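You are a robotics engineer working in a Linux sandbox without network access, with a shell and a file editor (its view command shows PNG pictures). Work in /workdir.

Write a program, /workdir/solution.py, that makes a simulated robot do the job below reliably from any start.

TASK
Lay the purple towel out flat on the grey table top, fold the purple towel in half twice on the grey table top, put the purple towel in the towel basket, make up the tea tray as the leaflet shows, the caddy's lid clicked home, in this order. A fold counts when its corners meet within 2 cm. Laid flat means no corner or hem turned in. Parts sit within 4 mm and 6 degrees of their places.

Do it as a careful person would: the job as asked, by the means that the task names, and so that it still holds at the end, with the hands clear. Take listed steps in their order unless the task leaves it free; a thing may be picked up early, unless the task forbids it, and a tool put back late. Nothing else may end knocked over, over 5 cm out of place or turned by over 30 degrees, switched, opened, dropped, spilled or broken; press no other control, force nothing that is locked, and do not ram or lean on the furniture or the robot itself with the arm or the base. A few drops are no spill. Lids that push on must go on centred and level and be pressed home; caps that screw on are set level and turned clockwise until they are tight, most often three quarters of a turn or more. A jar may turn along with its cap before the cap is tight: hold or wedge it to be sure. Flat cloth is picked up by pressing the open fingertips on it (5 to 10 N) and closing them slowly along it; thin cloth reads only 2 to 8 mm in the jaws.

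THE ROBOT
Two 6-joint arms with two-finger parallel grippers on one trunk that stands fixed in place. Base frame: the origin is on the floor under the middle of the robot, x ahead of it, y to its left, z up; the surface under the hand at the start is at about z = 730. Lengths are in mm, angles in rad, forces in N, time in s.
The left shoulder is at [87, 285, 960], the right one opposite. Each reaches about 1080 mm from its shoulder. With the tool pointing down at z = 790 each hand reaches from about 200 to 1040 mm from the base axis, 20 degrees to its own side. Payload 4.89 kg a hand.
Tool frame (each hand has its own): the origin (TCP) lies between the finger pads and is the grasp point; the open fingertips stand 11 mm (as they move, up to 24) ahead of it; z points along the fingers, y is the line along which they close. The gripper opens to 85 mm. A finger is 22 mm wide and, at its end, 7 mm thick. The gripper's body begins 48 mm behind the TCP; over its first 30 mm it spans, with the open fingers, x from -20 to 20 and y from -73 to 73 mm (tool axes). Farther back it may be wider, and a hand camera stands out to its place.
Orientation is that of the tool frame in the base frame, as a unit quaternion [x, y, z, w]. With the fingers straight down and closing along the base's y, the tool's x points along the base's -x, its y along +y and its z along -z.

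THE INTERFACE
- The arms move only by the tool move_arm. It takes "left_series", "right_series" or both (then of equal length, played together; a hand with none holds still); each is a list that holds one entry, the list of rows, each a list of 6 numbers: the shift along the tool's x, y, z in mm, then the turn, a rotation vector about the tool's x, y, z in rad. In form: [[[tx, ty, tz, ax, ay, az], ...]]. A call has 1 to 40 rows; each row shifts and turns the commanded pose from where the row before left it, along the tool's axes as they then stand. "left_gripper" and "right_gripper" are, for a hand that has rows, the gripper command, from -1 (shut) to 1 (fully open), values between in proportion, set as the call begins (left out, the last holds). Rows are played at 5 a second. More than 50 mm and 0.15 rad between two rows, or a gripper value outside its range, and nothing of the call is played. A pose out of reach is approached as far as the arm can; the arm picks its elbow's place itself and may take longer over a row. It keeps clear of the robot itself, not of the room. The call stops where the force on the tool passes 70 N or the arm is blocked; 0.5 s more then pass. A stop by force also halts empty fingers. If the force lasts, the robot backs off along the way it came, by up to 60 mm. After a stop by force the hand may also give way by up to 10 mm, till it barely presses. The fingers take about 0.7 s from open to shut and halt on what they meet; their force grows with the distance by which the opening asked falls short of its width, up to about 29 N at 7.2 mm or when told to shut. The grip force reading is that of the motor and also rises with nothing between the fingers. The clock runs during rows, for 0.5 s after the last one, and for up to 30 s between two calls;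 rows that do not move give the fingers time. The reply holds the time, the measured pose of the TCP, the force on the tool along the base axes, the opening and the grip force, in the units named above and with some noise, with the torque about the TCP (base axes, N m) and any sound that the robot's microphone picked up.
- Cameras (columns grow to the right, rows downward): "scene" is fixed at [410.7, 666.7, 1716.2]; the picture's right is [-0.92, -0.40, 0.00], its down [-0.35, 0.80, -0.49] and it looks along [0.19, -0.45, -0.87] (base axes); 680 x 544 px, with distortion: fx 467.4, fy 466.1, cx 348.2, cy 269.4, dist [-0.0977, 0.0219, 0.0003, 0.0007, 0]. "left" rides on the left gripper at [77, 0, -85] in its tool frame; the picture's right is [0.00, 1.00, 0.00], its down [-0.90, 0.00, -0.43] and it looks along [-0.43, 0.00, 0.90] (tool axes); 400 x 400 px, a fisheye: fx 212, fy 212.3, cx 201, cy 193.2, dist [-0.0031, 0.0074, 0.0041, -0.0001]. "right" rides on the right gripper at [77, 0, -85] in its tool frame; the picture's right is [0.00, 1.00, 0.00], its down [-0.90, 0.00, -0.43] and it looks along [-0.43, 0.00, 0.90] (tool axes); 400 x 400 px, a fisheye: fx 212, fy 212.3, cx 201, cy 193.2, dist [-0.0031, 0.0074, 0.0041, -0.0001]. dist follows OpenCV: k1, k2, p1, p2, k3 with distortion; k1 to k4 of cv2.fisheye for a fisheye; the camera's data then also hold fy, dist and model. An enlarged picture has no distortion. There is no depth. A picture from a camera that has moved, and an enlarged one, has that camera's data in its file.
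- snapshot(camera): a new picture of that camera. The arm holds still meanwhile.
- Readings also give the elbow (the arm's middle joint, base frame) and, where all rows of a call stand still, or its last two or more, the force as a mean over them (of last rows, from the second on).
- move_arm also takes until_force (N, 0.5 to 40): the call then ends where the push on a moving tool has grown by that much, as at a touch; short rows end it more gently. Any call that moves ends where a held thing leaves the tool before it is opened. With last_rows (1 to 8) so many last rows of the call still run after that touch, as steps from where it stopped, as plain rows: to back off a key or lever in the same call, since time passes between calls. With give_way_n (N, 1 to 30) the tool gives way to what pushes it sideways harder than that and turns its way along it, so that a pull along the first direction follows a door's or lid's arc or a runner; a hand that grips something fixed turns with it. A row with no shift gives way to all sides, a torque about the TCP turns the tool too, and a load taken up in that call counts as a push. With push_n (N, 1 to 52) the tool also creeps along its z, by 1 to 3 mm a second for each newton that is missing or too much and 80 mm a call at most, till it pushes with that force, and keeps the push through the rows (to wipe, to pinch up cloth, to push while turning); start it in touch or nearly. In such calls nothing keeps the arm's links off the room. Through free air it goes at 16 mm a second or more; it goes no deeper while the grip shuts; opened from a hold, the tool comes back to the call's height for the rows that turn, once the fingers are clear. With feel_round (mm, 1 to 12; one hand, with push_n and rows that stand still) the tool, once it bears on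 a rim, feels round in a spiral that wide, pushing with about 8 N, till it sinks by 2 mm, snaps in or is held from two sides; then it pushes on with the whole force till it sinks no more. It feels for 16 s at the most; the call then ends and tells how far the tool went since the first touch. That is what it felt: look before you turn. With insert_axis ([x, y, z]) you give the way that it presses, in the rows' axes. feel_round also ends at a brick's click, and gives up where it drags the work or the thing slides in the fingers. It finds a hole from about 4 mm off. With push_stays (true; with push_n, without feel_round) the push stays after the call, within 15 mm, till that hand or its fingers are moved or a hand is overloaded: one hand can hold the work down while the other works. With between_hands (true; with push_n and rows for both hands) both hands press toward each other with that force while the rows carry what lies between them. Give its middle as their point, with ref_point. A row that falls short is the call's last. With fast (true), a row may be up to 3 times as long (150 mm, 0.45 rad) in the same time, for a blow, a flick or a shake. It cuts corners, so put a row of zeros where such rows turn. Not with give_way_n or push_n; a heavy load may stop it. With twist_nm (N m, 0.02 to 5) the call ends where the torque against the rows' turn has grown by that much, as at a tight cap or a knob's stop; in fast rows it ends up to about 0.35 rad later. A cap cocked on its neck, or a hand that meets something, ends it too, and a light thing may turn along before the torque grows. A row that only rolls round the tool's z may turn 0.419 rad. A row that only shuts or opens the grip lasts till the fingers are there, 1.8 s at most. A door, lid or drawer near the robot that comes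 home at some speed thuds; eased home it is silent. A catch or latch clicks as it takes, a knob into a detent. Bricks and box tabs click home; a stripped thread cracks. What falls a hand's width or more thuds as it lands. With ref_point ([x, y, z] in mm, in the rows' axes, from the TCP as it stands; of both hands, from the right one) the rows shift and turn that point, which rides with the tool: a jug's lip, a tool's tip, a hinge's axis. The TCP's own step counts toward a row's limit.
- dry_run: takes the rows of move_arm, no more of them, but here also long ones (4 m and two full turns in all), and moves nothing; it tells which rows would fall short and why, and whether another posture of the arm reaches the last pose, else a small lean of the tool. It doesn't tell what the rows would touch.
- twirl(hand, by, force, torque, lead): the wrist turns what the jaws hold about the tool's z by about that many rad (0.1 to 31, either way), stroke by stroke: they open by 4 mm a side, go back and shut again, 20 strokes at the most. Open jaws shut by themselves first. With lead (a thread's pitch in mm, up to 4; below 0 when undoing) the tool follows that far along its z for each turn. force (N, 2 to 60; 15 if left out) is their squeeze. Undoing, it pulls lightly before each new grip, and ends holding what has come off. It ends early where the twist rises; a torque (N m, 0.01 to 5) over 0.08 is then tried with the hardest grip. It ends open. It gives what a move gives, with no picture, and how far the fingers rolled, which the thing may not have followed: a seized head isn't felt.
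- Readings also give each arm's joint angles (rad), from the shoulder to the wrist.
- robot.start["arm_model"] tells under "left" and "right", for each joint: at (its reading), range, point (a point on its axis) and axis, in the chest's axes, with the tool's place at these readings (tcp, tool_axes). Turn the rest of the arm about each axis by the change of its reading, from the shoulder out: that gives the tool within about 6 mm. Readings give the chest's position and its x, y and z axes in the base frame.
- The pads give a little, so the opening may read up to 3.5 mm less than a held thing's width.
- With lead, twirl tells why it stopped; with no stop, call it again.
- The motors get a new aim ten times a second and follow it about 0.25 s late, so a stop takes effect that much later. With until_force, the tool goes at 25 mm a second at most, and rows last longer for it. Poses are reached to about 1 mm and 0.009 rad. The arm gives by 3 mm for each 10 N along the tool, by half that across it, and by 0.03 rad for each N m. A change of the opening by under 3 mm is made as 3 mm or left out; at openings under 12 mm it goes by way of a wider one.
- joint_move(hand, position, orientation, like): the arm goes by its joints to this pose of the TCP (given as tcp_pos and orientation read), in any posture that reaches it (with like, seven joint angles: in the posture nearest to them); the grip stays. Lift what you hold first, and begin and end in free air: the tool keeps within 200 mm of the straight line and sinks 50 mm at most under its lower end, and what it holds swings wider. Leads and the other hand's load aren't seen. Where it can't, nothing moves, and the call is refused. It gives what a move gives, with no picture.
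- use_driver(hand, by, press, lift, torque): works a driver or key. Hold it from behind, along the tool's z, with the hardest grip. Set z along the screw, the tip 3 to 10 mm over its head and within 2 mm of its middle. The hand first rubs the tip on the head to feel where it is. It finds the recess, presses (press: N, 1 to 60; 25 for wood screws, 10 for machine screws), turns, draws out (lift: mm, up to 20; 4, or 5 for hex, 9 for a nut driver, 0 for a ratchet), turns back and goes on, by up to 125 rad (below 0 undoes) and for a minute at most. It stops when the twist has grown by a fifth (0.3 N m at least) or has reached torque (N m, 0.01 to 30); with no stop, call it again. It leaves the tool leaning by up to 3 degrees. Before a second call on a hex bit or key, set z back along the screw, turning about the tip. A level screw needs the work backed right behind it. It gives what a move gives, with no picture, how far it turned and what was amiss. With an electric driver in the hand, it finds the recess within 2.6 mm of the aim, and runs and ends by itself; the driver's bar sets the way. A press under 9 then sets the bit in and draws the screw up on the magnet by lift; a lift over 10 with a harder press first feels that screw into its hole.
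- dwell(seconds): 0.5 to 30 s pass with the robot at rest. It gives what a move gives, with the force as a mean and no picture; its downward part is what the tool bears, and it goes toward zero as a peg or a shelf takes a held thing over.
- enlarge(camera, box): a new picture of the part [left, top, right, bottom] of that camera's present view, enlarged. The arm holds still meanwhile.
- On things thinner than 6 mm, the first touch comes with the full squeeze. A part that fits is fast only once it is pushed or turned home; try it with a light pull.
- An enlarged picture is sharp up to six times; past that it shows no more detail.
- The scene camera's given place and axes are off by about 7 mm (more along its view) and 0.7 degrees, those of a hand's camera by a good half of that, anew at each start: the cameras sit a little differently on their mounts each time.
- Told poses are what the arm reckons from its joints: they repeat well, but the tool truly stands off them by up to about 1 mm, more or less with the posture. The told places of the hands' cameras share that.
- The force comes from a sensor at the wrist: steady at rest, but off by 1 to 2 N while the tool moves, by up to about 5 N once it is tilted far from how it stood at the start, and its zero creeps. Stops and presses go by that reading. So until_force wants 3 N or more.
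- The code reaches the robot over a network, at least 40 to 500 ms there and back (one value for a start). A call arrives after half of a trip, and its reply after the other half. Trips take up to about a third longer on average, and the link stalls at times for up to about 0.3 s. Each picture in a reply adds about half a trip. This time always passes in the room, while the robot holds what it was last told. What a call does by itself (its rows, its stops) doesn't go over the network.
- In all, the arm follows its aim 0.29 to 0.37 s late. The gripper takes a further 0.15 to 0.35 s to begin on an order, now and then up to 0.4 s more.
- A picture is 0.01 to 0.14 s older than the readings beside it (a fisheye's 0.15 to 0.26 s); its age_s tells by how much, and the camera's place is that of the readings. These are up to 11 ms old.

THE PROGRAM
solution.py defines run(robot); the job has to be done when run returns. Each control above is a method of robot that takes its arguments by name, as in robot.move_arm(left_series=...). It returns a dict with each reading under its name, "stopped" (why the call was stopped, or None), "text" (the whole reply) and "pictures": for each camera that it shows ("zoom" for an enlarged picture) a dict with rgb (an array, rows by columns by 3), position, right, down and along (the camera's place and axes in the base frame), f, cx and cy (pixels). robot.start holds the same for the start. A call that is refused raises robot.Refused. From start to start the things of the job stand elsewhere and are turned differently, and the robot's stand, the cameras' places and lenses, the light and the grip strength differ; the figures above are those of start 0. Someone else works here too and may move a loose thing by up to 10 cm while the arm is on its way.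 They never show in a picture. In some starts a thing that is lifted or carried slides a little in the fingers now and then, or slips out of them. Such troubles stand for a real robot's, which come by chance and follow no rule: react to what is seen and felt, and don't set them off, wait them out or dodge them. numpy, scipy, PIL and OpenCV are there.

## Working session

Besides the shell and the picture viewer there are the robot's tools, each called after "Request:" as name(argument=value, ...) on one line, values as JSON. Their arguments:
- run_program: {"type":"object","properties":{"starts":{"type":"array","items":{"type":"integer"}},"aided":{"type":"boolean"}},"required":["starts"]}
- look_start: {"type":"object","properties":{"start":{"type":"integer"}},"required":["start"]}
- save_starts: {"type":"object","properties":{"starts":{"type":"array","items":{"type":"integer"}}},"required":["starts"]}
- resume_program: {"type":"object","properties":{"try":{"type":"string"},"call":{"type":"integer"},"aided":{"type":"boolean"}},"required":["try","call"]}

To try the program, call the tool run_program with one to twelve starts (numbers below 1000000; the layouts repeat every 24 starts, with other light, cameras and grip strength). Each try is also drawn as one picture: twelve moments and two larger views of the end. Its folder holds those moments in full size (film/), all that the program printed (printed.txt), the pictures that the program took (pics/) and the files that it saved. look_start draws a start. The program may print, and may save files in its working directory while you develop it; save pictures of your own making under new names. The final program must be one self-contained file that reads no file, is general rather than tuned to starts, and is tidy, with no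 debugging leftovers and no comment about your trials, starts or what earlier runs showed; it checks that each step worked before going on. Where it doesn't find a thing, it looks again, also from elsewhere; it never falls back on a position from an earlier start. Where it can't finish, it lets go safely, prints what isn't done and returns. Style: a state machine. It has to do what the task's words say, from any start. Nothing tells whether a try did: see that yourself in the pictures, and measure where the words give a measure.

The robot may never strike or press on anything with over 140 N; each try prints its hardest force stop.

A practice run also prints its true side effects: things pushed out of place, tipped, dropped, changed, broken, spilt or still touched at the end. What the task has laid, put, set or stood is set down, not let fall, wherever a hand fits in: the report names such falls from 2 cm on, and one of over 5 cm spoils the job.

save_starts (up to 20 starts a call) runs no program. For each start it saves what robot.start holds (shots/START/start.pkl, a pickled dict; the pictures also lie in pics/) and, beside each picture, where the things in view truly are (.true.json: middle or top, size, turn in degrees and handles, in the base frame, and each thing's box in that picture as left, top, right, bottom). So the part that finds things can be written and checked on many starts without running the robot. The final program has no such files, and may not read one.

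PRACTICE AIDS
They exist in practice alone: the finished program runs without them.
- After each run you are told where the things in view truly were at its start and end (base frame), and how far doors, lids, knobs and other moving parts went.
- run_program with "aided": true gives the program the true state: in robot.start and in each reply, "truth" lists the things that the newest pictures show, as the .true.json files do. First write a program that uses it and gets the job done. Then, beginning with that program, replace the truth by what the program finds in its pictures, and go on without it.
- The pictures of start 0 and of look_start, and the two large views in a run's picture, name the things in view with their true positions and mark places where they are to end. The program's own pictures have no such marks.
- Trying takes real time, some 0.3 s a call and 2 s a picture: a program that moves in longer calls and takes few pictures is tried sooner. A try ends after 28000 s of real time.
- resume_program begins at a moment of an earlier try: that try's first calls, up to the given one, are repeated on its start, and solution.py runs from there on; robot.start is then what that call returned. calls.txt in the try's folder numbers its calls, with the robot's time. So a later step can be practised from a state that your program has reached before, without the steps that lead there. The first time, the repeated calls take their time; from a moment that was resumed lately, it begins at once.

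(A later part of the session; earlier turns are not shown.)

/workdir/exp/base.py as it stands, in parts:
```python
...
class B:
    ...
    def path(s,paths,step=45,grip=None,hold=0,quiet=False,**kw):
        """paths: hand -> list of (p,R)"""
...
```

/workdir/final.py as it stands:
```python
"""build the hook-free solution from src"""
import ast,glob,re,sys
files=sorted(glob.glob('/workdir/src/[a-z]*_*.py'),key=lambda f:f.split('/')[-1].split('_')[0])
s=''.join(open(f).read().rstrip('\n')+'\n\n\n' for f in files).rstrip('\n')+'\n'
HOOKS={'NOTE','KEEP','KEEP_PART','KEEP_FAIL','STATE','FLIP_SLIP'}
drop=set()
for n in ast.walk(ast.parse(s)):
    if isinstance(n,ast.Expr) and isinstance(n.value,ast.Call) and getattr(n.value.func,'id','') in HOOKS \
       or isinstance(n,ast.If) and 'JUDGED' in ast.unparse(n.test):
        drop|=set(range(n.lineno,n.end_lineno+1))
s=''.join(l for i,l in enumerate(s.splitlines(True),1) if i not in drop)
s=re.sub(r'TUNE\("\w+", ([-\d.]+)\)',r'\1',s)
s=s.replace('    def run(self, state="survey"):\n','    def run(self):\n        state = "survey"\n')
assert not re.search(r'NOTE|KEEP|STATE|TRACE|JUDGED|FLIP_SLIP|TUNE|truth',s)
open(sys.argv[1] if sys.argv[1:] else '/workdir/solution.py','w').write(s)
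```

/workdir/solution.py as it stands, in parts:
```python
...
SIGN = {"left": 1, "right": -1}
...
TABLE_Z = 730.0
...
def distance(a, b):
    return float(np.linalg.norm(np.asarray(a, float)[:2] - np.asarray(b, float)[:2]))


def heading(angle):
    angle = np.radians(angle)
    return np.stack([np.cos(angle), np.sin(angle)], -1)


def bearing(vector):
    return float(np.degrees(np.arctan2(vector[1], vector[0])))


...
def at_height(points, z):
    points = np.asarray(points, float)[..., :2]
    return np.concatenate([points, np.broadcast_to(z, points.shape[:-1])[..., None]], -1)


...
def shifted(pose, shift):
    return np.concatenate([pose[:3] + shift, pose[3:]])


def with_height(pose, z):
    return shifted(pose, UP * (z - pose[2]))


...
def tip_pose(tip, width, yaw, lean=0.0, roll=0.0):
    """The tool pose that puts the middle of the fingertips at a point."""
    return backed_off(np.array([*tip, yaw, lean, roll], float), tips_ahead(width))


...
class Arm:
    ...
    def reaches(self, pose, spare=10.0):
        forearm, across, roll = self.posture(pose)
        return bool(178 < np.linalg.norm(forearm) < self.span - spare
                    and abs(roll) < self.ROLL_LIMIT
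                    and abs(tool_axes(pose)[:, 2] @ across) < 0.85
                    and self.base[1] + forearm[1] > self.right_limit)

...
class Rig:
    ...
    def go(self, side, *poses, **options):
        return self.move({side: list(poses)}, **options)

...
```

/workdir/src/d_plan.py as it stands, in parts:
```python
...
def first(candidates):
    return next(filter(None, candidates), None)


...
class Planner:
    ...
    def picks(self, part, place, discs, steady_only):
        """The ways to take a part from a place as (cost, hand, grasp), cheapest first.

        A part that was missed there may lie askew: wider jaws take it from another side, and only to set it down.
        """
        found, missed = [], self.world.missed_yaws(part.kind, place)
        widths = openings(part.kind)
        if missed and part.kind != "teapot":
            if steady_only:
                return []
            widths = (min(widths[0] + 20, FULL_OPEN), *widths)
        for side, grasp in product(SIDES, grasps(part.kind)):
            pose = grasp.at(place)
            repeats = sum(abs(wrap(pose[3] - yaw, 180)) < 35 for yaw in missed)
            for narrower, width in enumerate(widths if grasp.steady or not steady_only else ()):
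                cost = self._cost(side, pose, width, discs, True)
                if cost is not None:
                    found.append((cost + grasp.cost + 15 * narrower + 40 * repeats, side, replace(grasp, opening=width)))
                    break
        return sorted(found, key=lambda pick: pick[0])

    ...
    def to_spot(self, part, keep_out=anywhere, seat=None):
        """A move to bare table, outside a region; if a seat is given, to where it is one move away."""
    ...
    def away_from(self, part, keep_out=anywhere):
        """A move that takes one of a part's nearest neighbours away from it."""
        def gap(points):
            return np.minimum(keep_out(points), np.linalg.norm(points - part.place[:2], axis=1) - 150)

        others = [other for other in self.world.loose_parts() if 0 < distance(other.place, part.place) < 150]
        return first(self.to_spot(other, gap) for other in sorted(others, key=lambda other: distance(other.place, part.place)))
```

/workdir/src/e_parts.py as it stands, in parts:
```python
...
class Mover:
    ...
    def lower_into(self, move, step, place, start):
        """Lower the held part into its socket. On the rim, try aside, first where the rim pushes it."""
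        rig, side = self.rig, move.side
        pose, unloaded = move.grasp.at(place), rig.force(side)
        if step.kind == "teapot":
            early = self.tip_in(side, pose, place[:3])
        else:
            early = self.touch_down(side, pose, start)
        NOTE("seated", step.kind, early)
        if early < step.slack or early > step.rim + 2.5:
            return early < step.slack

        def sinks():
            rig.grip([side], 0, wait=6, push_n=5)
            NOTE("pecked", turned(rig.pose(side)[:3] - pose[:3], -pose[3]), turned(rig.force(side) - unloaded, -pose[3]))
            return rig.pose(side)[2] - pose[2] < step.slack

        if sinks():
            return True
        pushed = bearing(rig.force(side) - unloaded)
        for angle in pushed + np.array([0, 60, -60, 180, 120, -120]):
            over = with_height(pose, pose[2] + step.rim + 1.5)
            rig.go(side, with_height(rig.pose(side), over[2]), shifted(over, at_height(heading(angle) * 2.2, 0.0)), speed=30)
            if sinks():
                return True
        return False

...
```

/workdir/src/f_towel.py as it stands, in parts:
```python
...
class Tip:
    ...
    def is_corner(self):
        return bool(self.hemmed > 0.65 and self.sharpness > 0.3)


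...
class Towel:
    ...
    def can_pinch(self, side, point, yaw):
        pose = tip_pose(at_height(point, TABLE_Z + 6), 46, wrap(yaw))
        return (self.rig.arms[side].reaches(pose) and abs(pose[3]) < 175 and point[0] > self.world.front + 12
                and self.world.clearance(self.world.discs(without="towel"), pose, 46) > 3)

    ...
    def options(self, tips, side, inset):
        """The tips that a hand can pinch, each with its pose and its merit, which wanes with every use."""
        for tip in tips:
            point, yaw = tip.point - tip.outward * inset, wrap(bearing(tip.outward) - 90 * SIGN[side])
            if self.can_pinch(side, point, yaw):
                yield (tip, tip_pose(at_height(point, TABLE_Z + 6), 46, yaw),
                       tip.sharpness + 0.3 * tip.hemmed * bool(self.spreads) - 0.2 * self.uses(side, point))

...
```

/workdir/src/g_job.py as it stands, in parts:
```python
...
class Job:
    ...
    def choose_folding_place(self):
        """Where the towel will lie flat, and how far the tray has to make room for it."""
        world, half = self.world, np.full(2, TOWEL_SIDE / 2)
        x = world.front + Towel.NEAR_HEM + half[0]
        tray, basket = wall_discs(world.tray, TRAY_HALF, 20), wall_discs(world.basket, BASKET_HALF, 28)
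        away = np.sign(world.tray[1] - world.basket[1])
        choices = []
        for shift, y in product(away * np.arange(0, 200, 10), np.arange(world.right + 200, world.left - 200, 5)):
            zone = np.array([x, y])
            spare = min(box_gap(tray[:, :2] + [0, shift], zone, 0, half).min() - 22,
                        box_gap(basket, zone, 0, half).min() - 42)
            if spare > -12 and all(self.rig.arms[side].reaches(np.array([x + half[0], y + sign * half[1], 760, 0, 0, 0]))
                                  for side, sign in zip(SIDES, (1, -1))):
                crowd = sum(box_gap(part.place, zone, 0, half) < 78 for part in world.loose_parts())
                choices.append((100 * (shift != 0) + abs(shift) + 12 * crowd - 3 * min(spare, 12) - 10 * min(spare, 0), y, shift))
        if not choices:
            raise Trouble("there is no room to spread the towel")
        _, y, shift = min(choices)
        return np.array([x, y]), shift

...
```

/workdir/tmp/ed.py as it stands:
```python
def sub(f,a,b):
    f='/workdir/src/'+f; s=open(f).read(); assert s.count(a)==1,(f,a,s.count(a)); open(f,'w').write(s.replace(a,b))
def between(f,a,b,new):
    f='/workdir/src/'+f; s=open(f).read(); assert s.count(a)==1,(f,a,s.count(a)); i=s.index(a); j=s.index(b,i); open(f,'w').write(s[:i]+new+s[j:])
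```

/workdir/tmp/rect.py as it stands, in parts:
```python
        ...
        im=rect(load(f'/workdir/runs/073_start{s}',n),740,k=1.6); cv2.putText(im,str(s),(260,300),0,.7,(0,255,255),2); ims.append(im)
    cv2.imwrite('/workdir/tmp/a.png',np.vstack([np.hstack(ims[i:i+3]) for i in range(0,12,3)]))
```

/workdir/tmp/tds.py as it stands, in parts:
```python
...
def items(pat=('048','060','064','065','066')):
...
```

```bash
cd /workdir && cat src/f_towel.py
```

```text
# --------------------------------------------------------------------- towel

@dataclass
class Tip:
    """A point that stands out of the towel's outline, and how much of a hem runs up to it from both sides."""

    point: np.ndarray
    outward: np.ndarray
    sharpness: float
    hemmed: float

    def is_corner(self):
        return bool(self.hemmed > 0.65 and self.sharpness > 0.3)


def hem_marks(view, outline):
    """For each point of the outline, whether the white line that follows the towel's hems lies just inside."""
    tangents = np.roll(outline, -5, 0) - np.roll(outline, 5, 0)
    inward = turned(tangents, 90) * np.sign(cv2.contourArea(outline.astype(np.float32), True))
    inward /= np.linalg.norm(inward, axis=1, keepdims=True) + 1e-9
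    points = outline[:, None] + inward[:, None] * np.arange(1, 19)[:, None]
    light = cv2.blur(view.sample(view.tones[..., 1], at_height(points, TABLE_Z + 5)), (1, 3))
    return (light[:, 4:-5] - np.maximum(light[:, :-9], light[:, 9:])).max(1) > 0.08


def heap_tips(view, outline):
    """The outline's points that stand out most."""
    low = outline.min(0) - 70
    mask = np.zeros((outline.max(0) - low + 70).astype(int)[::-1], np.float32)
    cv2.fillPoly(mask, [np.round(outline - low).astype(np.int32)], 1.0)

    def cloth_round(radius):
        offsets = ring(0, radius, 0, 150)[:, :2]
        x, y = np.moveaxis(np.round(outline[:, None] + offsets - low).astype(int), -1, 0)
        return mask[y, x], offsets

    near, offsets = cloth_round(30)
    sharpness = 1 - near.mean(1) - cloth_round(65)[0].mean(1)
    marks, tips = hem_marks(view, outline), []
    for index in np.argsort(-sharpness):
        if sharpness[index] > 0.1 and all(distance(outline[index], tip.point) > 45 for tip in tips):
            hemmed = min(marks.take(index + way * np.arange(10, 40), mode="wrap").mean() for way in (1, -1))
            tips.append(Tip(outline[index], -unit(near[index] @ offsets), sharpness[index], hemmed))
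    return tips[:6]


def rectangle_corners(outline, slack):
    """The corners of a four-sided outline, from near left round by near right; None if one is missing."""
    centre, _, angle = cv2.minAreaRect(outline.astype(np.float32))
    angle = wrap(angle, 90)
    corners = []
    for signs in np.array([(-1, 1), (-1, -1), (1, -1), (1, 1)]):
        points = turned(outline - centre, -angle) * signs
        inward = points[points.sum(1).argmax()] - points
        hems = [points[(np.abs(inward[:, axis]) < slack) & (np.abs(inward[:, 1 - axis] - 22) < 14), axis]
                for axis in (0, 1)]
        if min(map(len, hems)) < 10:
            return None
        corners.append(centre + turned([np.median(hem) for hem in hems] * signs, angle))
    return np.array(corners)


def face(view, corners, z, size):
    """The lightness inside a rectangle, as a picture of a size."""
    u, v = np.meshgrid(*[np.linspace(0.06, 0.94, count) for count in size])
    points = np.stack([(1 - u) * (1 - v), u * (1 - v), u * v, (1 - u) * v], -1) @ corners
    return cv2.GaussianBlur(view.sample(view.tones[..., 1], at_height(points, TABLE_Z + z)), (0, 0), 1.3)


def disorder(view, corners, z):
    """How much of the pattern inside a rectangle runs askew, in its worst quarter."""
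    along, across = np.gradient(face(view, corners, z, (96, 96)))
    tensor = cv2.GaussianBlur(np.dstack([along * across, along ** 2 + across ** 2]), (0, 0), 2)
    tensor[..., 0] = 2 * np.abs(tensor[..., 0])
    quarters = cv2.resize(tensor, (2, 2), interpolation=cv2.INTER_AREA)
    return float((quarters[..., 0] / quarters[..., 1]).max())


def seam(view, corners, z):
    """How dark a line runs through the once folded towel, as under a hem that is turned back."""
    plain = cv2.morphologyEx(face(view, corners, z, (280, 134)), cv2.MORPH_OPEN, np.ones((11, 11)))
    return float(np.percentile(cv2.morphologyEx(plain, cv2.MORPH_BLACKHAT, np.ones((15, 15)))[14:-14, 6:-6], 98))


def side_lengths(corners):
    """The lengths of the near, right, far and left side."""
    return np.linalg.norm(corners - np.roll(corners, -1, 0), axis=1)


def corner_axes(corners):
    """The directions away from the robot and to the left, along a rectangle's sides."""
    left = unit(corners[0] - corners[1] + corners[3] - corners[2]
                + turned(corners[3] - corners[0] + corners[2] - corners[1], 90))
    return turned(left, -90), left


class Towel:
    """Spreads, folds and stows the towel."""

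    NEAR_HEM = 34.0
    HANDS_APART = 248.0
    PAD_BEARING = 10.0
    # By the number of folds: the height of the edges, and the limits of the width, the depth and the disorder.
    FORMS = [(5, (302, 332), (302, 332), 0.32), (10, (300, 338), (145, 164), 0.32), (14, (145, 180), (145, 174), 0.36)]

    def __init__(self, rig, world):
        self.rig, self.world = rig, world
        self.zone = self.view = None
        self.holders = []
        self.folds = 0
        self.spreads = 0
        self.by_hem = False
        self.pinches = []
        self.inset = 26.0
        self.near_corners = self.loose_corner = None

    def middle(self):
        return (self.world.towel.min(0) + self.world.towel.max(0)) / 2

    def look(self, centre):
        """Take the towel's outline from a picture that shows all of it."""
        rig, world = self.rig, self.world
        for radius, height in ((225, 430), (260, 490), (260, 490)):
            view = rig.look(rig.nearer(centre), centre, radius, height)
            outline, whole = towel_outline(view, centre, TABLE_Z + self.FORMS[self.folds][0], world.tray)
            if outline is None:
                break
            world.towel = outline
            if whole:
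                KEEP(view, outline)
                self.view = view
                return
            centre = self.middle()
        raise Trouble("the towel is not where it was")

    def corners(self):
        return rectangle_corners(self.world.towel, 22 if self.folds else 12)

    def tidy(self, corners):
        """Whether the towel lies as it should after its folds, with nothing turned in."""
        outline = self.world.towel
        z, widths, depths, most_disorder = self.FORMS[self.folds]
        sides = side_lengths(corners)
        NOTE("tidy?", self.folds, corners.round().tolist(), sides, depth_inside(outline, corners),
             area(outline) / area(corners), disorder(self.view, corners, z))
        if self.in_basket():
            widths = depths = (140, 186)
        return (all(low < length < high for length, (low, high) in zip(sides, (widths, depths) * 2))
                and depth_inside(outline, corners).min() > -13 - 3 * self.folds
                and area(outline) > 0.94 * area(corners)
                and disorder(self.view, corners, z) < most_disorder
                and (self.folds != 1 or seam(self.view, corners, z) < 0.12))

    def overhang(self):
        """How far the towel stands out over the basket's rim."""
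        basket = self.world.basket
        return box_gap(self.world.towel, basket, basket[3], BASKET_HALF).max()

    def in_basket(self):
        return self.overhang() < 15

    def approach(self, poses, width, start, push):
        """Come down on the cloth with open fingers until they press on it."""
        rig = self.rig
        rig.travel({side: shifted(pose, UP * 70) for side, pose in poses.items()}, grip=width)
        rig.move({side: [shifted(pose, UP * start)] for side, pose in poses.items()}, speed=120)
        rig.grip(poses, width, wait=3 + int(start / 3), push_n=push)
        self.holders = sorted({*self.holders, *poses})

    def pinch_hems(self, hems, width, inset, thickness, push=8):
        """Pinch all layers at (point, outward, yaw): the outer finger slides on the table, the inner one stays on top."""
        rig = self.rig

        def pose(side, opening):
            point, outward, yaw = hems[side]
            middle = point - outward * (inset - max(opening, 8) / 2)
            for tilt in np.linspace(np.arcsin(min(max(0.35, thickness / 23), thickness / (opening + 7))), 0, 20):
                tip = at_height(middle, TABLE_Z + (opening / 2 + 7) * np.sin(tilt))
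                tilted = tip_pose(tip, opening, wrap(yaw), 0, -np.degrees(tilt) * (heading(yaw + 90) @ outward))
                if rig.arms[side].reaches(tilted):
                    break
            return tilted

        self.approach({side: pose(side, width) for side in hems}, width, 4, push)
        widths = width * np.array([1, 0.66, 0.38, 0] if width < 50 else [1, 0.72, 0.5, 0.3, 0])
        for before, after in zip(widths, widths[1:]):
            steps = {side: (pose(side, after) - pose(side, before)) * [1, 1, 0, 1, 1, 1] for side in hems}
            self.brush({side: [rig.pose(side) + step] for side, step in steps.items()}, grip=after, wait=1,
                       speed=1.7 * max(2, *(np.linalg.norm(step[:2]) for step in steps.values())), push_n=push)
        self.tighten(hems, push)

    def pinch_upper_hem(self, side, point, away, height):
        """Pinch the upper of two layers alone, with level fingers that close at a height over the lower one."""
        rig, yaw = self.rig, bearing(away) - 90 * SIGN[side]
        poses = [(opening, tip_pose(at_height(point + away * (34 - max(opening, 8) / 2), TABLE_Z + height), opening, yaw))
                 for opening in (42, 28, 16, 0)]
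        start = poses[0][1]
        rig.travel({side: shifted(start, UP * 40)}, grip=42)
        rig.go(side, start, speed=100, wait=2)
        for opening, pose in poses[1:]:
            self.brush({side: [pose]}, grip=opening, wait=1, speed=11)
        NOTE("upper hem", side, height, rig.width(side), rig.squeeze(side))
        if 2.5 < rig.width(side) < 7.2:
            self.holders = sorted({*self.holders, side})
        else:
            self.brush({side: [start, shifted(start, UP * 40)]}, grip=42, speed=40)

    def take_upper_layer(self, corners):
        """Take a poor first fold by its upper corners. One that overshoots lies lower, on the table."""
        away, left = corner_axes(corners)
        self.rig.rest("right")
        for side, corner, lower in zip(SIDES, corners, self.near_corners):
            point = corner - left * SIGN[side] * 28
            overshoot = (lower - corner) @ away
            for height in (6, 4) if overshoot > 10 else (8.5, 6.5) if overshoot > 0 else (8.5,):
                if side not in self.holders and self.can_pinch(side, point + away * 14, bearing(away) - 90 * SIGN[side]):
                    self.pinch_upper_hem(side, point, away, height)

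    def tighten(self, sides, push):
        """Soft cloth can halt the fingers before they squeeze; easing them and shutting again cures that."""
        for _ in range(2):
            weak = [side for side in sides if self.rig.squeeze(side) < 8]
            if weak:
                self.rig.grip(weak, 3.4, wait=5, push_n=push)
                self.rig.grip(weak, 0, wait=2, push_n=push)
                NOTE("tightened", [(self.rig.width(side), self.rig.squeeze(side)) for side in weak])

    def check_hold(self):
        if any(self.rig.width(side) < 1.5 for side in self.holders):
            raise Slip("the towel is not between the fingers")

    def brush(self, paths, **options):
        """Move open fingers on or off the cloth, which can feel to the hand like a slip."""
        try:
            self.rig.move(paths, **options)
        except Slip:
            self.rig.move(paths, **options)

    def lift_off(self, paths, **options):
        self.holders = []
        self.brush(paths, speed=120, **options)

    def let_go(self, rise=80, opening=30):
        """Open the fingers and draw them up out of the cloth, along their faces."""
        rig = self.rig
        poses = {side: rig.pose(side) for side in self.holders}
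        rig.grip(poses, max(opening, *map(rig.width, poses)))
        clear = {side: shifted(pose, -40 * tool_axes([*pose[:4], 0, pose[5]])[:, 2]) for side, pose in poses.items()}
        self.lift_off({side: [clear[side], with_height(clear[side], pose[2] + rise)] for side, pose in poses.items()})

    def lay_down(self):
        """After trouble, put a towel that is still held on the folding place."""
        rig = self.rig
        self.holders = [side for side in self.holders if rig.width(side) > 1.5]
        if not self.holders:
            return
        if max(rig.pose(side)[2] for side in self.holders) > 900:
            rig.rest(*set(SIDES) - set(self.holders))
            self.lay_out((self.HANDS_APART - 30) * (len(self.holders) - 1))
        else:
            rig.move({side: [with_height(rig.pose(side), min(rig.pose(side)[2], TABLE_Z + 70))]
                      for side in self.holders}, speed=100)
            self.let_go()

    def can_pinch(self, side, point, yaw):
        pose = tip_pose(at_height(point, TABLE_Z + 6), 46, wrap(yaw))
        return (self.rig.arms[side].reaches(pose) and abs(pose[3]) < 175 and point[0] > self.world.front + 12
                and self.world.clearance(self.world.discs(without="towel"), pose, 46) > 3)

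    def side_by_side(self, left, right):
        """Whether the hands can work at two points at once, each clear of the other's forearm."""
        bases = [self.rig.arms[side].base for side in SIDES]
        return (unit(left[:2] - right[:2])[1] > -0.35
                and min(segment_gap(right, bases[0], left), segment_gap(left, bases[1], right)) > 140)

    def uses(self, side, point):
        return sum(hand == side and distance(point, used) < 25 for hand, used in self.pinches)

    def hem_grips(self, tips):
        """Where both hands can pinch a hem that lies free from corner to corner, if there is one."""
        outline, choices = self.world.towel, []
        for a, b in permutations([tip.point for tip in tips if tip.is_corner()], 2):
            across = unit(a - b)
            outward = turned(across, 90) * np.sign((a - outline.mean(0)) @ turned(across, 90))
            hems = {side: (min(outline, key=lambda point: distance(point, corner - across * SIGN[side] * 20 + outward * 5)),
                           outward, bearing(across) - 90 - 90 * SIGN[side]) for side, corner in zip(SIDES, (a, b))}
            if (290 < distance(a, b) < 328 and np.abs(depth_inside(outline, np.linspace(a, b, 12))).max() < 30
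                    and self.side_by_side(a, b)
                    and all(self.can_pinch(side, point - outward * 14, yaw) for side, (point, _, yaw) in hems.items())):
                choices.append((across[1] - 0.3 * outward[0], hems))
        return max(choices, key=lambda choice: choice[0], default=(0, None))[1]

    def options(self, tips, side, inset):
        """The tips that a hand can pinch, each with its pose and its merit, which wanes with every use."""
        for tip in tips:
            point, yaw = tip.point - tip.outward * inset, wrap(bearing(tip.outward) - 90 * SIGN[side])
            if self.can_pinch(side, point, yaw):
                yield (tip, tip_pose(at_height(point, TABLE_Z + 6), 46, yaw),
                       tip.sharpness + 0.3 * tip.hemmed * bool(self.spreads) - 0.2 * self.uses(side, point))

    def pair_grips(self, tips):
        """Poses for both hands on the tips that most likely are neighbouring corners, if there are such."""
        pairs = []
        for (a, left, left_merit), (b, right, right_merit) in product(*(self.options(tips, side, self.inset)
                                                                        for side in SIDES)):
            across = unit(left[:2] - right[:2])
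            # Unless the bulk lies on the robot's side of the pair, laying it out turns the held hem over.
            overturns = (self.world.towel.mean(0) - right[:2]) @ turned(across, 90) < -25
            if self.spreads:
                likely = self.side_by_side(left, right) and distance(a.point, b.point) < 385
            else:
                likely = left[1] - right[1] > 130 and distance(left, right) < TOWEL_SIDE - 15
            merit = left_merit + right_merit + distance(left, right) / 1500 + 0.4 * (across[1] - overturns)
            if likely and merit > 0.6:
                pairs.append((merit, {"left": left, "right": right}))
        return max(pairs, key=lambda pair: pair[0], default=(0, None))[1]

    def single_grip(self, tips, inset):
        """A pose for one hand on the likeliest corner. Laid out by that, the towel shows the next corner."""
        best = self.loose_corner if self.folds == 2 else (0, self.middle()[1])
        singles = [(merit + 0.4 * tip.is_corner() - distance(tip.point, best) / 1500 - abs(pose[3]) / 2000, {side: pose})
                   for side in SIDES for tip, pose, merit in self.options(tips, side, inset)]
        if not singles:
            raise Trouble("no corner of the towel can be reached")
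        return max(singles, key=lambda single: single[0])[1]

    def lead(self, stations, apart, **options):
        """Lead the holding hands side by side through stations (x, y, z, how far they turn toward each other)."""
        return self.rig.move({side: [np.array([x, y + SIGN[side] * apart / 2, z, -SIGN[side] * splay, 0, 0])
                                     for x, y, z, splay in stations] for side in self.holders}, **options)

    def pinch_tips(self, grips):
        """Gather the cloth between upright fingers at the poses."""
        rig = self.rig
        poses = list(grips.values())
        # Hands that are far apart close in on each other, so as not to stretch the cloth between them.
        give = unit(at_height(poses[-1] - poses[0], 0.0)) * 0.35 * (distance(poses[0], poses[-1]) > 255)
        self.approach(grips, 46, 16, 7)
        for before, after in ((46, 25), (25, 12), (12, 0)):
            self.brush({side: [shifted(rig.pose(side), sign * give * (before - after))]
                        for side, sign in zip(grips, (1, -1))}, speed=12, grip=after, wait=2, push_n=7)
        self.tighten(grips, 7)

    def holds_firmly(self):
        """Try the hold with a short lift; a poor hold is let go again."""
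        rig = self.rig
        low = {side: [shifted(rig.pose(side), UP * 3)] for side in self.holders}
        self.brush({side: [shifted(rig.pose(side), UP * 40)] for side in low}, speed=80, wait=2)
        NOTE("pinched", [(rig.width(side), rig.squeeze(side)) for side in low])
        if all(rig.width(side) > (2.5 if rig.squeeze(side) > 20 else 3.3) and rig.squeeze(side) > 7 for side in low):
            return True
        rig.move(low, speed=80)
        self.let_go()
        return False

    def spread(self):
        """Lift the towel by a free hem, two corners or one, and lay it out. Gives where it lies then."""
        rig, tips = self.rig, heap_tips(self.view, self.world.towel)
        doubled = self.folds or self.by_hem and area(self.world.towel) < 0.62 * TOWEL_SIDE ** 2
        hems = not doubled and self.hem_grips(tips)
        self.by_hem = False
        if self.folds == 1 and self.corners() is not None and side_lengths(self.corners())[0] > 280:
            self.take_upper_layer(self.corners())
        if self.holders:
            hems = len(self.holders) == 2
            rig.rest(*set(SIDES) - set(self.holders))
        elif hems:
            NOTE("hem grips", {side: (point, yaw) for side, (point, _, yaw) in hems.items()})
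            self.pinch_hems(hems, 40, 34, 4)
        else:
            # Farther in from the tip, the fingers take only the uppermost of several layers.
            grips = not doubled and self.pair_grips(tips) or self.single_grip(tips, 48 if doubled else self.inset)
            NOTE("grips", {side: pose[:4] for side, pose in grips.items()})
            self.pinches += grips.items()
            rig.rest(*set(SIDES) - set(grips))
            self.pinch_tips(grips)
        self.folds, self.inset = 0, 34.0
        if not self.holds_firmly():
            return self.middle()
        self.spreads, self.inset, self.by_hem = self.spreads + 1, 26.0, bool(hems)
        poses = [rig.pose(side) for side in self.holders]
        x, y = np.mean(poses, 0)[:2]
        above = (np.clip(x - 40, self.world.front + 80, 720), y, 1120 if len(poses) == 2 else 1230, 90 * self.by_hem)
        apart = min(distance(poses[0], poses[-1]) - 5 * self.by_hem, 272 if hems else self.HANDS_APART)
        self.lead([above], apart, speed=140)
        if len(poses) == 2 and not hems:
            taut = self.lead([above], self.HANDS_APART, until_force=5)
            apart = distance(rig.pose("left"), rig.pose("right")) - 10 * taut
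        self.check_hold()
        self.lay_out(apart)
        return self.zone

    def lay_out(self, apart):
        """Lay the hanging towel on the folding place. Two hands draw it over the table's front edge, which smooths it."""
        front, y = self.world.front, self.zone[1]
        high = max(self.rig.pose(side)[2] for side in self.holders)
        if len(self.holders) == 2:
            far = front + self.NEAR_HEM + (280 if self.by_hem else 271)
            first, second, last = (90, 90, 90) if self.by_hem else (0, 22, 45)
            self.lead([(front - 40, y, high, first), (front - 40, y, 950, first)], apart, speed=200, wait=2)
            self.lead([(front + 62, y, 860, first), (front + 162, y, 800, second),
                       (far - 20 * self.by_hem, y, 775, last), (far, y, 761, last)], apart, speed=125)
        else:
            # A single corner is drawn slantwise across the place, turned otherwise each time.
            splay = (45, 90, 0, 135)[self.spreads % 4]
            self.lead([(front + 45, y + 125, high, splay)], 0, speed=200, wait=2)
            self.lead([(front + 45 + 250 * share, y + 125 - 255 * share, z, splay)
                       for share, z in ((0.15, 1090), (0.45, 900), (0.8, 795), (1, 775), (1, 761))], 0, speed=125)
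        self.smooth_corners()
        self.let_go()

    def smooth_corners(self):
        """Open the fingers so that the inner ones hold the cloth down and the outer ones stroke the corners flat."""
        rig = self.rig
        outward = {side: at_height(heading(rig.pose(side)[3] + 90 * SIGN[side]), 0.0) for side in self.holders}
        for before, after in ((6, 22), (22, 46)):
            rig.move({side: [shifted(rig.pose(side), outward[side] * (after - before) / 2)] for side in outward},
                     grip=after, wait=1, speed=(after - before) * 0.85)

    def flip(self, flips, rise, tilt, lift):
        """Lead the pinched hems over in an arc; if one slips, back again. Flips are (start, end, yaw, lean) by hand.

        The hands land with their fingers trailing, so that the hem between them falls forward.
        """
        rig = self.rig
        arcs = {side: [tip_pose(at_height(start + (end - start) * (1 - np.cos(angle)) / 2,
                                          TABLE_Z + 12 + rise * angle / np.pi + 100 * np.sin(angle)), 0, yaw, lean,
                                tilt * angle / np.pi * np.sign(heading(yaw + 90) @ (start - end)))
                       for angle in np.linspace(0, np.pi, 12)]
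                for side, (start, end, yaw, lean) in flips.items()}
        self.check_hold()
        try:
            FLIP_SLIP(self, arcs)
            rig.move({side: arc[1:] for side, arc in arcs.items()})
            self.check_hold()
        except Slip:
            reached = np.argmin([distance(pose, rig.pose("left")) for pose in arcs["left"]])
            rig.move({side: arc[reached::-1] for side, arc in arcs.items()})
            self.let_go(lift)
            raise
        self.folds += 1
        self.let_go(lift, 24)

    def fold_first(self, corners):
        """Both hands bring the far corners onto the near ones; they stop short by what unrolls from the fingers.

        The upper layer goes a little to the left, as it will be the inner one of the second fold.
        """
        away, left = corner_axes(corners)
        aside = TUNE("s1", 7) + corners.T @ [1, 1, -1, -1] @ left / 2
        hems, flips = {}, {}
        for side, far, near, short in (("left", 3, 0, TUNE("f1l", 42)), ("right", 2, 1, TUNE("f1r", 47))):
            hem, yaw = corners[far] - left * SIGN[side] * 20, bearing(away) - 90 * SIGN[side]
            goal = hem + away * ((corners[near] - hem) @ away + short) + left * aside
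            hems[side], flips[side] = (hem, away, yaw), (hem - away * 30, goal, yaw, 0)
        self.near_corners = corners[:2]
        self.pinch_hems(hems, 40, 34, 4)
        self.flip(flips, rise=9, tilt=35, lift=80)

    def fold_second(self, corners):
        """Both hands, one behind the other, bring the right end of the strip onto the left one."""
        away, left = corner_axes(corners)
        hems, flips = {}, {}
        for side, start, end, inward, lean in (("right", 1, 0, 25, 25), ("left", 2, 3, -22, 0)):
            hem, yaw = corners[start] + away * inward, bearing(away)
            goal = corners[end] + away * (inward + TUNE("x2", 8)) - left * TUNE("f2", 51)
            hems[side], flips[side] = (hem, -left, yaw), (hem + left * 32, goal, yaw, lean)
        self.rig.rest("left")
        self.pinch_hems({"right": hems["right"]}, 44, 36, 8)
        start, _, yaw, lean = flips["right"]
        self.rig.go("right", tip_pose(at_height(start, TABLE_Z + 12), 0, yaw, lean))
        self.pinch_hems({"left": hems["left"]}, 44, 36, 8)
        self.flip(flips, rise=18, tilt=30, lift=50)
        self.loose_corner = corners[0]
        # The right hand is under the left forearm and leaves sideways.
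        self.rig.move({"left": [shifted(self.rig.pose("left"), UP * 70)],
                       "right": [shifted(self.rig.pose("right"), (0, -220, 10))]})

    def open_corner(self, corners):
        """The folded towel's corner at which its four corners meet, and the direction from there to its middle."""
        corner = min(corners, key=lambda each: distance(each, self.loose_corner))
        return corner, unit(corners.mean(0) - corner)

    def turn_pad(self, corners):
        """Slide the folded towel round under open fingertips until its open corner points at the robot."""
        rig = self.rig
        corner, inward = self.open_corner(corners)
        turn, goal = wrap(self.PAD_BEARING - bearing(inward)), self.zone + [-10, -55]
        for side, half_turn in product(SIDES[::-1], (0, 180)):
            start = tip_pose(at_height(corners.mean(0), TABLE_Z + 5), 74, bearing(inward) + half_turn)
            way = np.linspace(start, [*goal, start[2], start[3] + turn, 0, 0], 4)
            if all(map(rig.arms[side].reaches, way)):
                break
        else:
            raise Trouble("the folded towel cannot be reached")
        rig.make_way(side, *way)
        rig.travel({side: shifted(start, UP * 35)}, grip=74)
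        rig.go(side, start, until_force=4)
        rig.go(side, *[with_height(pose, rig.pose(side)[2]) for pose in way[1:]], speed=50, push_n=6, wait=1)
        self.loose_corner = goal - heading(self.PAD_BEARING) * distance(corner, start)
        self.lift_off({side: [shifted(rig.pose(side), UP * 60)]}, grip=FULL_OPEN)
        return goal

    def landing(self):
        """The path on which the right hand lays the hanging towel along one of the basket's diagonals."""
        basket, arm = self.world.basket, self.rig.arms["right"]
        stations = ((150, 252), (150, 165), (118, 116), (76, 73), (38, 42), (0, 22))
        paths = []
        for direction in wrap(basket[3] + 45 + 90 * np.arange(4)):
            path = [tip_pose(at_height(basket[:2] + heading(direction) * (ahead - 58), TABLE_Z + height),
                             12, direction - 90, 0, 25) for ahead, height in stations]
            short = max(distance(pose, arm.within(pose)) for pose in path)
            if short < 60 and all(arm.reaches(arm.within(pose), 0) for pose in path):
                paths.append((3 * short + abs(direction - self.PAD_BEARING), path))
        if not paths:
            raise Trouble("the basket cannot be reached")
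        return min(paths, key=lambda path: path[0])[1]

    def stow(self, corners):
        """Lift the folded towel by its four corners and lay it into the basket."""
        rig, side, path = self.rig, "right", self.landing()
        corner, inward = self.open_corner(corners)
        rig.rest(OTHER[side])
        self.pinch_hems({side: (corner, -inward, bearing(inward) - 90)}, 76, 62, 12, 16)
        self.check_hold()
        rig.go(side, *[tip_pose(at_height(corner + inward * ahead, TABLE_Z + height), 12, bearing(inward) - 90, 0, roll)
                       for ahead, height, roll in ((65, 28, 30), (72, 68, 25), (90, 138, 25), (100, 248, 25))],
               speed=100, wait=3)
        self.check_hold()
        rig.go(side, path[0], speed=130, wait=3)
        self.check_hold()
        rig.go(side, *path[1:], speed=80, wait=1)
        self.loose_corner = rig.pose(side)[:2]
        rig.grip([side], 30)
        clear = backed_off(rig.pose(side), 55)
        self.lift_off({side: [clear, shifted(clear, UP * 60)]})
```

```bash
cd /workdir && cp solution.py tmp/before_tidy.py && cat > tmp/tidy1.py <<'EOF'
import sys; sys.path.insert(0,'/workdir/tmp')
from ed import sub
S='/workdir/src/'
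sub(S+'d_plan.py','''                    found.append((cost + grasp.cost + 15 * narrower + 40 * repeats, side, replace(grasp, opening=width)))
''','''                    found.append((cost + grasp.cost + 15 * narrower + 40 * repeats,
                                  side, replace(grasp, opening=width)))
''')
sub(S+'d_plan.py','''        return first(self.to_spot(other, gap) for other in sorted(others, key=lambda other: distance(other.place, part.place)))
''','''        others.sort(key=lambda other: distance(other.place, part.place))
        return first(self.to_spot(other, gap) for other in others)
''')
sub(S+'e_parts.py','''            rig.go(side, with_height(rig.pose(side), over[2]), shifted(over, at_height(heading(angle) * 2.2, 0.0)), speed=30)
''','''            beside = shifted(over, at_height(heading(angle) * 2.2, 0.0))
            rig.go(side, with_height(rig.pose(side), over[2]), beside, speed=30)
''')
sub(S+'f_towel.py','''"""Pinch all layers at (point, outward, yaw): the outer finger slides on the table, the inner one stays on top."""''',
 '''"""Pinch all layers at (point, outward, yaw): the outer finger slides on the table, the inner stays on top."""''')
sub(S+'f_towel.py','''        poses = [(opening, tip_pose(at_height(point + away * (34 - max(opening, 8) / 2), TABLE_Z + height), opening, yaw))
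                 for opening in (42, 28, 16, 0)]
''','''        inner = at_height(point + away * 34, TABLE_Z + height)
        poses = [(opening, tip_pose(inner - at_height(away, 0.0) * max(opening, 8) / 2, opening, yaw))
                 for opening in (42, 28, 16, 0)]
''')
sub(S+'f_towel.py','''            point = corner - left * SIGN[side] * 28
''','''            point, yaw = corner - left * SIGN[side] * 28, bearing(away) - 90 * SIGN[side]
''')
sub(S+'f_towel.py','''self.can_pinch(side, point + away * 14, bearing(away) - 90 * SIGN[side]):''','''self.can_pinch(side, point + away * 14, yaw):''')
sub(S+'f_towel.py','''            hems = {side: (min(outline, key=lambda point: distance(point, corner - across * SIGN[side] * 20 + outward * 5)),
                           outward, bearing(across) - 90 - 90 * SIGN[side]) for side, corner in zip(SIDES, (a, b))}
''','''            aims = {side: corner - across * SIGN[side] * 20 + outward * 5 for side, corner in zip(SIDES, (a, b))}
            hems = {side: (min(outline, key=lambda point: distance(point, aim)),
                           outward, bearing(across) - 90 - 90 * SIGN[side]) for side, aim in aims.items()}
''')
sub(S+'f_towel.py','''        singles = [(merit + 0.4 * tip.is_corner() - distance(tip.point, best) / 1500 - abs(pose[3]) / 2000, {side: pose})
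                   for side in SIDES for tip, pose, merit in self.options(tips, side, inset)]
''','''        singles = [(merit + 0.4 * tip.is_corner() - distance(tip.point, best) / 1500 - abs(pose[3]) / 2000,
                    {side: pose}) for side in SIDES for tip, pose, merit in self.options(tips, side, inset)]
''')
sub(S+'f_towel.py','''"""Lay the hanging towel on the folding place. Two hands draw it over the table's front edge, which smooths it."""''',
 '''"""Lay the hanging towel on the folding place. Two hands smooth it by drawing it over the table's edge."""''')
sub(S+'g_job.py','''            if spare > -12 and all(self.rig.arms[side].reaches(np.array([x + half[0], y + sign * half[1], 760, 0, 0, 0]))
                                  for side, sign in zip(SIDES, (1, -1))):
''','''            far_corners = {side: np.array([x + half[0], y + SIGN[side] * half[1], 760, 0, 0, 0]) for side in SIDES}
            if spare > -12 and all(self.rig.arms[side].reaches(pose) for side, pose in far_corners.items()):
''')
sub(S+'g_job.py','''                choices.append((100 * (shift != 0) + abs(shift) + 12 * crowd - 3 * min(spare, 12) - 10 * min(spare, 0), y, shift))
''','''                cost = 100 * (shift != 0) + abs(shift) + 12 * crowd - 3 * min(spare, 12) - 10 * min(spare, 0)
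                choices.append((cost, y, shift))
''')
EOF
python3 tmp/tidy1.py && python3 final.py && awk 'length>120{print FNR": "length}' solution.py; diff tmp/before_tidy.py solution.py; cat src/g_job.py
```

```text
# ----------------------------------------------------------------------- job

class Job:
    """The state machine: each state does one step, checks it and names the next state."""

    MOST_VISITS = {"survey": 16, "make_room": 40, "spread": 30, "turn_pad": 6, "assemble": 45, "recover": 30}

    def __init__(self, robot):
        self.rig, self.world = Rig(robot), World()
        self.surveyor = Surveyor(self.rig, self.world)
        self.planner = Planner(self.rig, self.world)
        self.mover = Mover(self.rig, self.world)
        self.towel = Towel(self.rig, self.world)
        self.failures = (Trouble, robot.Refused, ArithmeticError, LookupError, ValueError, cv2.error)
        self.corners = None
        self.tray_home = None
        self.stowed = False
        self.visits = Counter()

    def run(self, state="survey"):
        while state:
            self.visits[state] += 1
            if self.visits[state] > self.MOST_VISITS.get(state, 60):
                print(f"Giving up: too many tries at '{state}'.")
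                break
            STATE(self, state)
            try:
                state = getattr(self, state)()
            except Replan as reason:
                print(f"Planning anew: {reason}.")
            except self.failures as reason:
                print(f"Trouble in '{state}': {reason}.")
                NOTE("TROUBLE", state, reason, TRACE(reason))
                state = "recover"
        self.finish()

    # States

    def survey(self):
        missing = self.surveyor.survey()
        NOTE("missing", missing)
        if self.stowed:
            return "return_tray"
        if "towel" in missing:
            raise Trouble("the towel was not found")
        return "make_room"

    def make_room(self):
        """Clear the folding place, one part at a time, and slide the tray aside if need be."""
        world, towel = self.world, self.towel
        towel.look(towel.middle())
        towel.zone, shift = self.choose_folding_place()
        NOTE("zone", towel.zone, shift)
        hand = towel.landing()[-1]

        def gap(points):
            return np.min([box_gap(points, towel.zone, 0, np.full(2, TOWEL_SIDE / 2)) - 48,
                           -depth_inside(world.towel, points[:, :2]) - 35, self.tray_lane(points, shift),
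                           segment_gap(points, hand, backed_off(hand, 150)) - 50], 0)

        self.clear(gap)
        if shift:
            self.surveyor.measure_tray()
            if self.tray_home is None:
                self.tray_home = world.tray
            self.mover.slide_tray(shift)
            self.surveyor.measure_tray()
        return self.judge_towel(towel.middle())

    def judge_towel(self, centre):
        """Look at the towel and name the state that it needs next."""
        self.towel.look(centre)
        self.corners = self.towel.corners()
        tidy = self.corners is not None and self.towel.tidy(self.corners)
        if forced := JUDGED(self, tidy):
            return forced
        if not tidy:
            return "spread"
        if self.towel.in_basket():
            self.stowed = True
            return "return_tray"
        if not (self.towel.folds or self.towel.by_hem) and self.visits["smooth"] < 3:
            return "smooth"
        if self.towel.folds < 2:
            return ("fold_first", "fold_second")[self.towel.folds]
        inward = self.towel.open_corner(self.corners)[1]
        return "stow" if abs(bearing(inward) - Towel.PAD_BEARING) < 20 else "turn_pad"

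    def spread(self):
        return self.judge_towel(self.towel.spread())

    def smooth(self):
        """Pinched corners stay curled; laying the towel out once more, by a hem, takes that out."""
        return self.spread()

    def fold_first(self):
        self.towel.fold_first(self.corners)
        return self.judge_towel(self.corners.T @ [3, 3, 1, 1] / 8)

    def fold_second(self):
        self.towel.fold_second(self.corners)
        return self.judge_towel(self.corners.T @ [3, 1, 1, 3] / 8)

    def turn_pad(self):
        return self.judge_towel(self.towel.turn_pad(self.corners))

    def stow(self):
        self.world.basket = self.surveyor.measure("basket", self.world.basket)
        self.towel.stow(self.corners)
        return self.judge_towel(self.world.basket[:2])

    def return_tray(self):
        world = self.world
        self.surveyor.measure_tray()
        if self.tray_home is not None:
            shift = self.tray_home[1] - world.tray[1]
            if abs(shift) > 12:
                self.clear(lambda points: self.tray_lane(points, shift))
                self.mover.slide_tray(shift)
                return "return_tray"
            self.tray_home = None
        return "assemble"

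    def assemble(self):
        """Make one move toward the leaflet's next step."""
        world, planner = self.world, self.planner
        step = next((step for step in LEAFLET if not world.seated(step)), None)
        if step is None:
            return "inspect"
        seat = world.seat(step)
        parts = sorted((part for part in world.loose_parts() if upright(part.kind) == step.kind),
                       key=lambda part: distance(part.place, seat))
        if not parts:
            raise Trouble(f"the {step.kind} was not found")
        self.clear(lambda points: box_gap(points, world.tray, world.tray[3], TRAY_HALF - 12))
        move = first(planner.to_seat(part, seat) for part in parts)
        if move and move.part.kind in LYING:
            NOTE("stand up", move.part.kind, move.part.place, move.side, move.grasp.at(move.part.place))
            self.mover.stand_up(move)
            return "assemble"
        if move:
            NOTE("seat", move.part.kind, move.part.place, move.side, move.grasp.at(move.part.place), move.target)
            self.mover.seat(move, step)
            move.part.step = step
            self.surveyor.measure_tray()
            self.surveyor.check_seat(move.part)
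            return "assemble"
        move = first(planner.to_spot(part, seat=seat) for part in parts) or first(map(planner.away_from, parts))
        if move is None:
            raise Trouble(f"the {step.kind} cannot be reached")
        NOTE("relay", move.part.kind, move.part.place, move.side, move.grasp.at(move.part.place), move.target)
        self.mover.park(move)
        return "assemble"

    def inspect(self):
        """A last look at the finished tray."""
        if not all(map(self.world.seated, LEAFLET)):
            return "assemble"
        self.surveyor.measure_tray()
        for part in self.world.top_parts():
            self.surveyor.check_seat(part)
        return None

    def recover(self):
        """Put down whatever is held and take the hands out, so that the table can be read anew."""
        for step in (self.towel.lay_down, self.mover.put_back, self.rig.withdraw):
            try:
                step()
            except self.failures as reason:
                print(f"Trouble while recovering: {reason}.")
        self.towel.holders, self.mover.holding = [], None
        return "survey"

    def finish(self):
        self.recover()
        try:
            self.rig.rest(*SIDES)
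        except self.failures as reason:
            print(f"The hands did not reach their rest: {reason}.")
        undone = ["the towel"] * (not self.stowed) + [step.kind for step in LEAFLET if not self.world.seated(step)]
        print("Not done: " + ", ".join(undone) + "." if undone else "The job is done.")

    # Helpers

    def choose_folding_place(self):
        """Where the towel will lie flat, and how far the tray has to make room for it."""
        world, half = self.world, np.full(2, TOWEL_SIDE / 2)
        x = world.front + Towel.NEAR_HEM + half[0]
        tray, basket = wall_discs(world.tray, TRAY_HALF, 20), wall_discs(world.basket, BASKET_HALF, 28)
        away = np.sign(world.tray[1] - world.basket[1])
        choices = []
        for shift, y in product(away * np.arange(0, 200, 10), np.arange(world.right + 200, world.left - 200, 5)):
            zone = np.array([x, y])
            spare = min(box_gap(tray[:, :2] + [0, shift], zone, 0, half).min() - 22,
                        box_gap(basket, zone, 0, half).min() - 42)
            if spare > -12 and all(self.rig.arms[side].reaches(np.array([x + half[0], y + sign * half[1], 760, 0, 0, 0]))
                                  for side, sign in zip(SIDES, (1, -1))):
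                crowd = sum(box_gap(part.place, zone, 0, half) < 78 for part in world.loose_parts())
                choices.append((100 * (shift != 0) + abs(shift) + 12 * crowd - 3 * min(spare, 12) - 10 * min(spare, 0), y, shift))
        if not choices:
            raise Trouble("there is no room to spread the towel")
        _, y, shift = min(choices)
        return np.array([x, y]), shift

    def tray_lane(self, points, shift):
        """How far points are from what the tray and the hand need to slide by a shift."""
        tray = self.world.tray
        if not shift:
            return anywhere(points)
        gaps = [box_gap(points, tray[:2] + [0, shift * share], tray[3], TRAY_HALF) - 12 for share in (0.5, 1)]
        hand = tray[:2] + [0, shift + np.sign(shift) * 120]
        return np.min([*gaps, np.linalg.norm(points[:, :2] - hand, axis=1) - 60], 0)

    def clear(self, gap):
        """Park the loose parts that reach into a region, given by the distance from it."""
        for _ in range(len(LEAFLET) + 1):
            in_the_way = [part for part in self.world.loose_parts() if (gap(part.discs()) < part.discs()[:, 2]).any()]
            if not in_the_way:
                return
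            in_the_way.sort(key=lambda part: -part.place[1])
            move = first(plan(part, lambda points: gap(points) - 8)
                         for plan in (self.planner.to_spot, self.planner.away_from) for part in in_the_way)
            if move is None:
                break
            NOTE("park", move.part.kind, move.part.place, move.side, move.grasp.at(move.part.place), move.target)
            self.mover.park(move)
        raise Trouble(f"the {in_the_way[0].kind} cannot be moved out of the way")


def run(robot):
    Job(robot).run()Traceback (most recent call last):
  File "/workdir/tmp/tidy1.py", line 4, in <module>
    sub(S+'d_plan.py','''                    found.append((cost + grasp.cost + 15 * narrower + 40 * repeats, side, replace(grasp, opening=width)))
    ~~~^^^^^^^^^^^^^^^^^^^^^^^^^^^^^^^^^^^^^^^^^^^^^^^^^^^^^^^^^^^^^^^^^^^^^^^^^^^^^^^^^^^^^^^^^^^^^^^^^^^^^^^^^^^^^^^^^^^^^^^^^^^^^^^^^^^^^^^^^^^
    ''','''                    found.append((cost + grasp.cost + 15 * narrower + 40 * repeats,
    ^^^^^^^^^^^^^^^^^^^^^^^^^^^^^^^^^^^^^^^^^^^^^^^^^^^^^^^^^^^^^^^^^^^^^^^^^^^^^^^^^^^^^^^^^^
                                      side, replace(grasp, opening=width)))
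                                      ^^^^^^^^^^^^^^^^^^^^^^^^^^^^^^^^^^^^^
    ''')
    ^^^^
  File "/workdir/tmp/ed.py", line 2, in sub
    f='/workdir/src/'+f; s=open(f).read(); assert s.count(a)==1,(f,a,s.count(a)); open(f,'w').write(s.replace(a,b))
                           ~~~~^^^
FileNotFoundError: [Errno 2] No such file or directory: '/workdir/src//workdir/src/d_plan.py'
```

```bash
cd /workdir && sed -i "s#^S='/workdir/src/'#S=''#" tmp/tidy1.py && python3 tmp/tidy1.py && python3 final.py && awk 'length>120{print FNR": "length}' solution.py; diff tmp/before_tidy.py solution.py; sed -n 183,196p src/d_plan.py
```

```text
1238c1238,1239
<                     found.append((cost + grasp.cost + 15 * narrower + 40 * repeats, side, replace(grasp, opening=width)))
---
>                     found.append((cost + grasp.cost + 15 * narrower + 40 * repeats,
>                                   side, replace(grasp, opening=width)))
1311c1312,1313
<         return first(self.to_spot(other, gap) for other in sorted(others, key=lambda other: distance(other.place, part.place)))
---
>         others.sort(key=lambda other: distance(other.place, part.place))
>         return first(self.to_spot(other, gap) for other in others)
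1475c1477,1478
<             rig.go(side, with_height(rig.pose(side), over[2]), shifted(over, at_height(heading(angle) * 2.2, 0.0)), speed=30)
---
>             beside = shifted(over, at_height(heading(angle) * 2.2, 0.0))
>             rig.go(side, with_height(rig.pose(side), over[2]), beside, speed=30)
1752c1755
<         """Pinch all layers at (point, outward, yaw): the outer finger slides on the table, the inner one stays on top."""
---
>         """Pinch all layers at (point, outward, yaw): the outer finger slides on the table, the inner stays on top."""
1776c1779,1780
<         poses = [(opening, tip_pose(at_height(point + away * (34 - max(opening, 8) / 2), TABLE_Z + height), opening, yaw))
---
>         inner = at_height(point + away * 34, TABLE_Z + height)
>         poses = [(opening, tip_pose(inner - at_height(away, 0.0) * max(opening, 8) / 2, opening, yaw))
1793c1797
<             point = corner - left * SIGN[side] * 28
---
>             point, yaw = corner - left * SIGN[side] * 28, bearing(away) - 90 * SIGN[side]
1796c1800
<                 if side not in self.holders and self.can_pinch(side, point + away * 14, bearing(away) - 90 * SIGN[side]):
---
>                 if side not in self.holders and self.can_pinch(side, point + away * 14, yaw):
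1864,1865c1868,1870
<             hems = {side: (min(outline, key=lambda point: distance(point, corner - across * SIGN[side] * 20 + outward * 5)),
<                            outward, bearing(across) - 90 - 90 * SIGN[side]) for side, corner in zip(SIDES, (a, b))}
---
>             aims = {side: corner - across * SIGN[side] * 20 + outward * 5 for side, corner in zip(SIDES, (a, b))}
>             hems = {side: (min(outline, key=lambda point: distance(point, aim)),
>                            outward, bearing(across) - 90 - 90 * SIGN[side]) for side, aim in aims.items()}
1900,1901c1905,1906
<         singles = [(merit + 0.4 * tip.is_corner() - distance(tip.point, best) / 1500 - abs(pose[3]) / 2000, {side: pose})
<                    for side in SIDES for tip, pose, merit in self.options(tips, side, inset)]
---
>         singles = [(merit + 0.4 * tip.is_corner() - distance(tip.point, best) / 1500 - abs(pose[3]) / 2000,
>                     {side: pose}) for side in SIDES for tip, pose, merit in self.options(tips, side, inset)]
1970c1975
<         """Lay the hanging towel on the folding place. Two hands draw it over the table's front edge, which smooths it."""
---
>         """Lay the hanging towel on the folding place. Two hands smooth it by drawing it over the table's edge."""
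2301,2302c2306,2307
<             if spare > -12 and all(self.rig.arms[side].reaches(np.array([x + half[0], y + sign * half[1], 760, 0, 0, 0]))
<                                   for side, sign in zip(SIDES, (1, -1))):
---
>             far_corners = {side: np.array([x + half[0], y + SIGN[side] * half[1], 760, 0, 0, 0]) for side in SIDES}
>             if spare > -12 and all(self.rig.arms[side].reaches(pose) for side, pose in far_corners.items()):
2304c2309,2310
<                 choices.append((100 * (shift != 0) + abs(shift) + 12 * crowd - 3 * min(spare, 12) - 10 * min(spare, 0), y, shift))
---
>                 cost = 100 * (shift != 0) + abs(shift) + 12 * crowd - 3 * min(spare, 12) - 10 * min(spare, 0)
>                 choices.append((cost, y, shift))
                break
        return None

    def away_from(self, part, keep_out=anywhere):
        """A move that takes one of a part's nearest neighbours away from it."""
        def gap(points):
            return np.minimum(keep_out(points), np.linalg.norm(points - part.place[:2], axis=1) - 150)

        others = [other for other in self.world.loose_parts() if 0 < distance(other.place, part.place) < 150]
        others.sort(key=lambda other: distance(other.place, part.place))
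        return first(self.to_spot(other, gap) for other in others)
```

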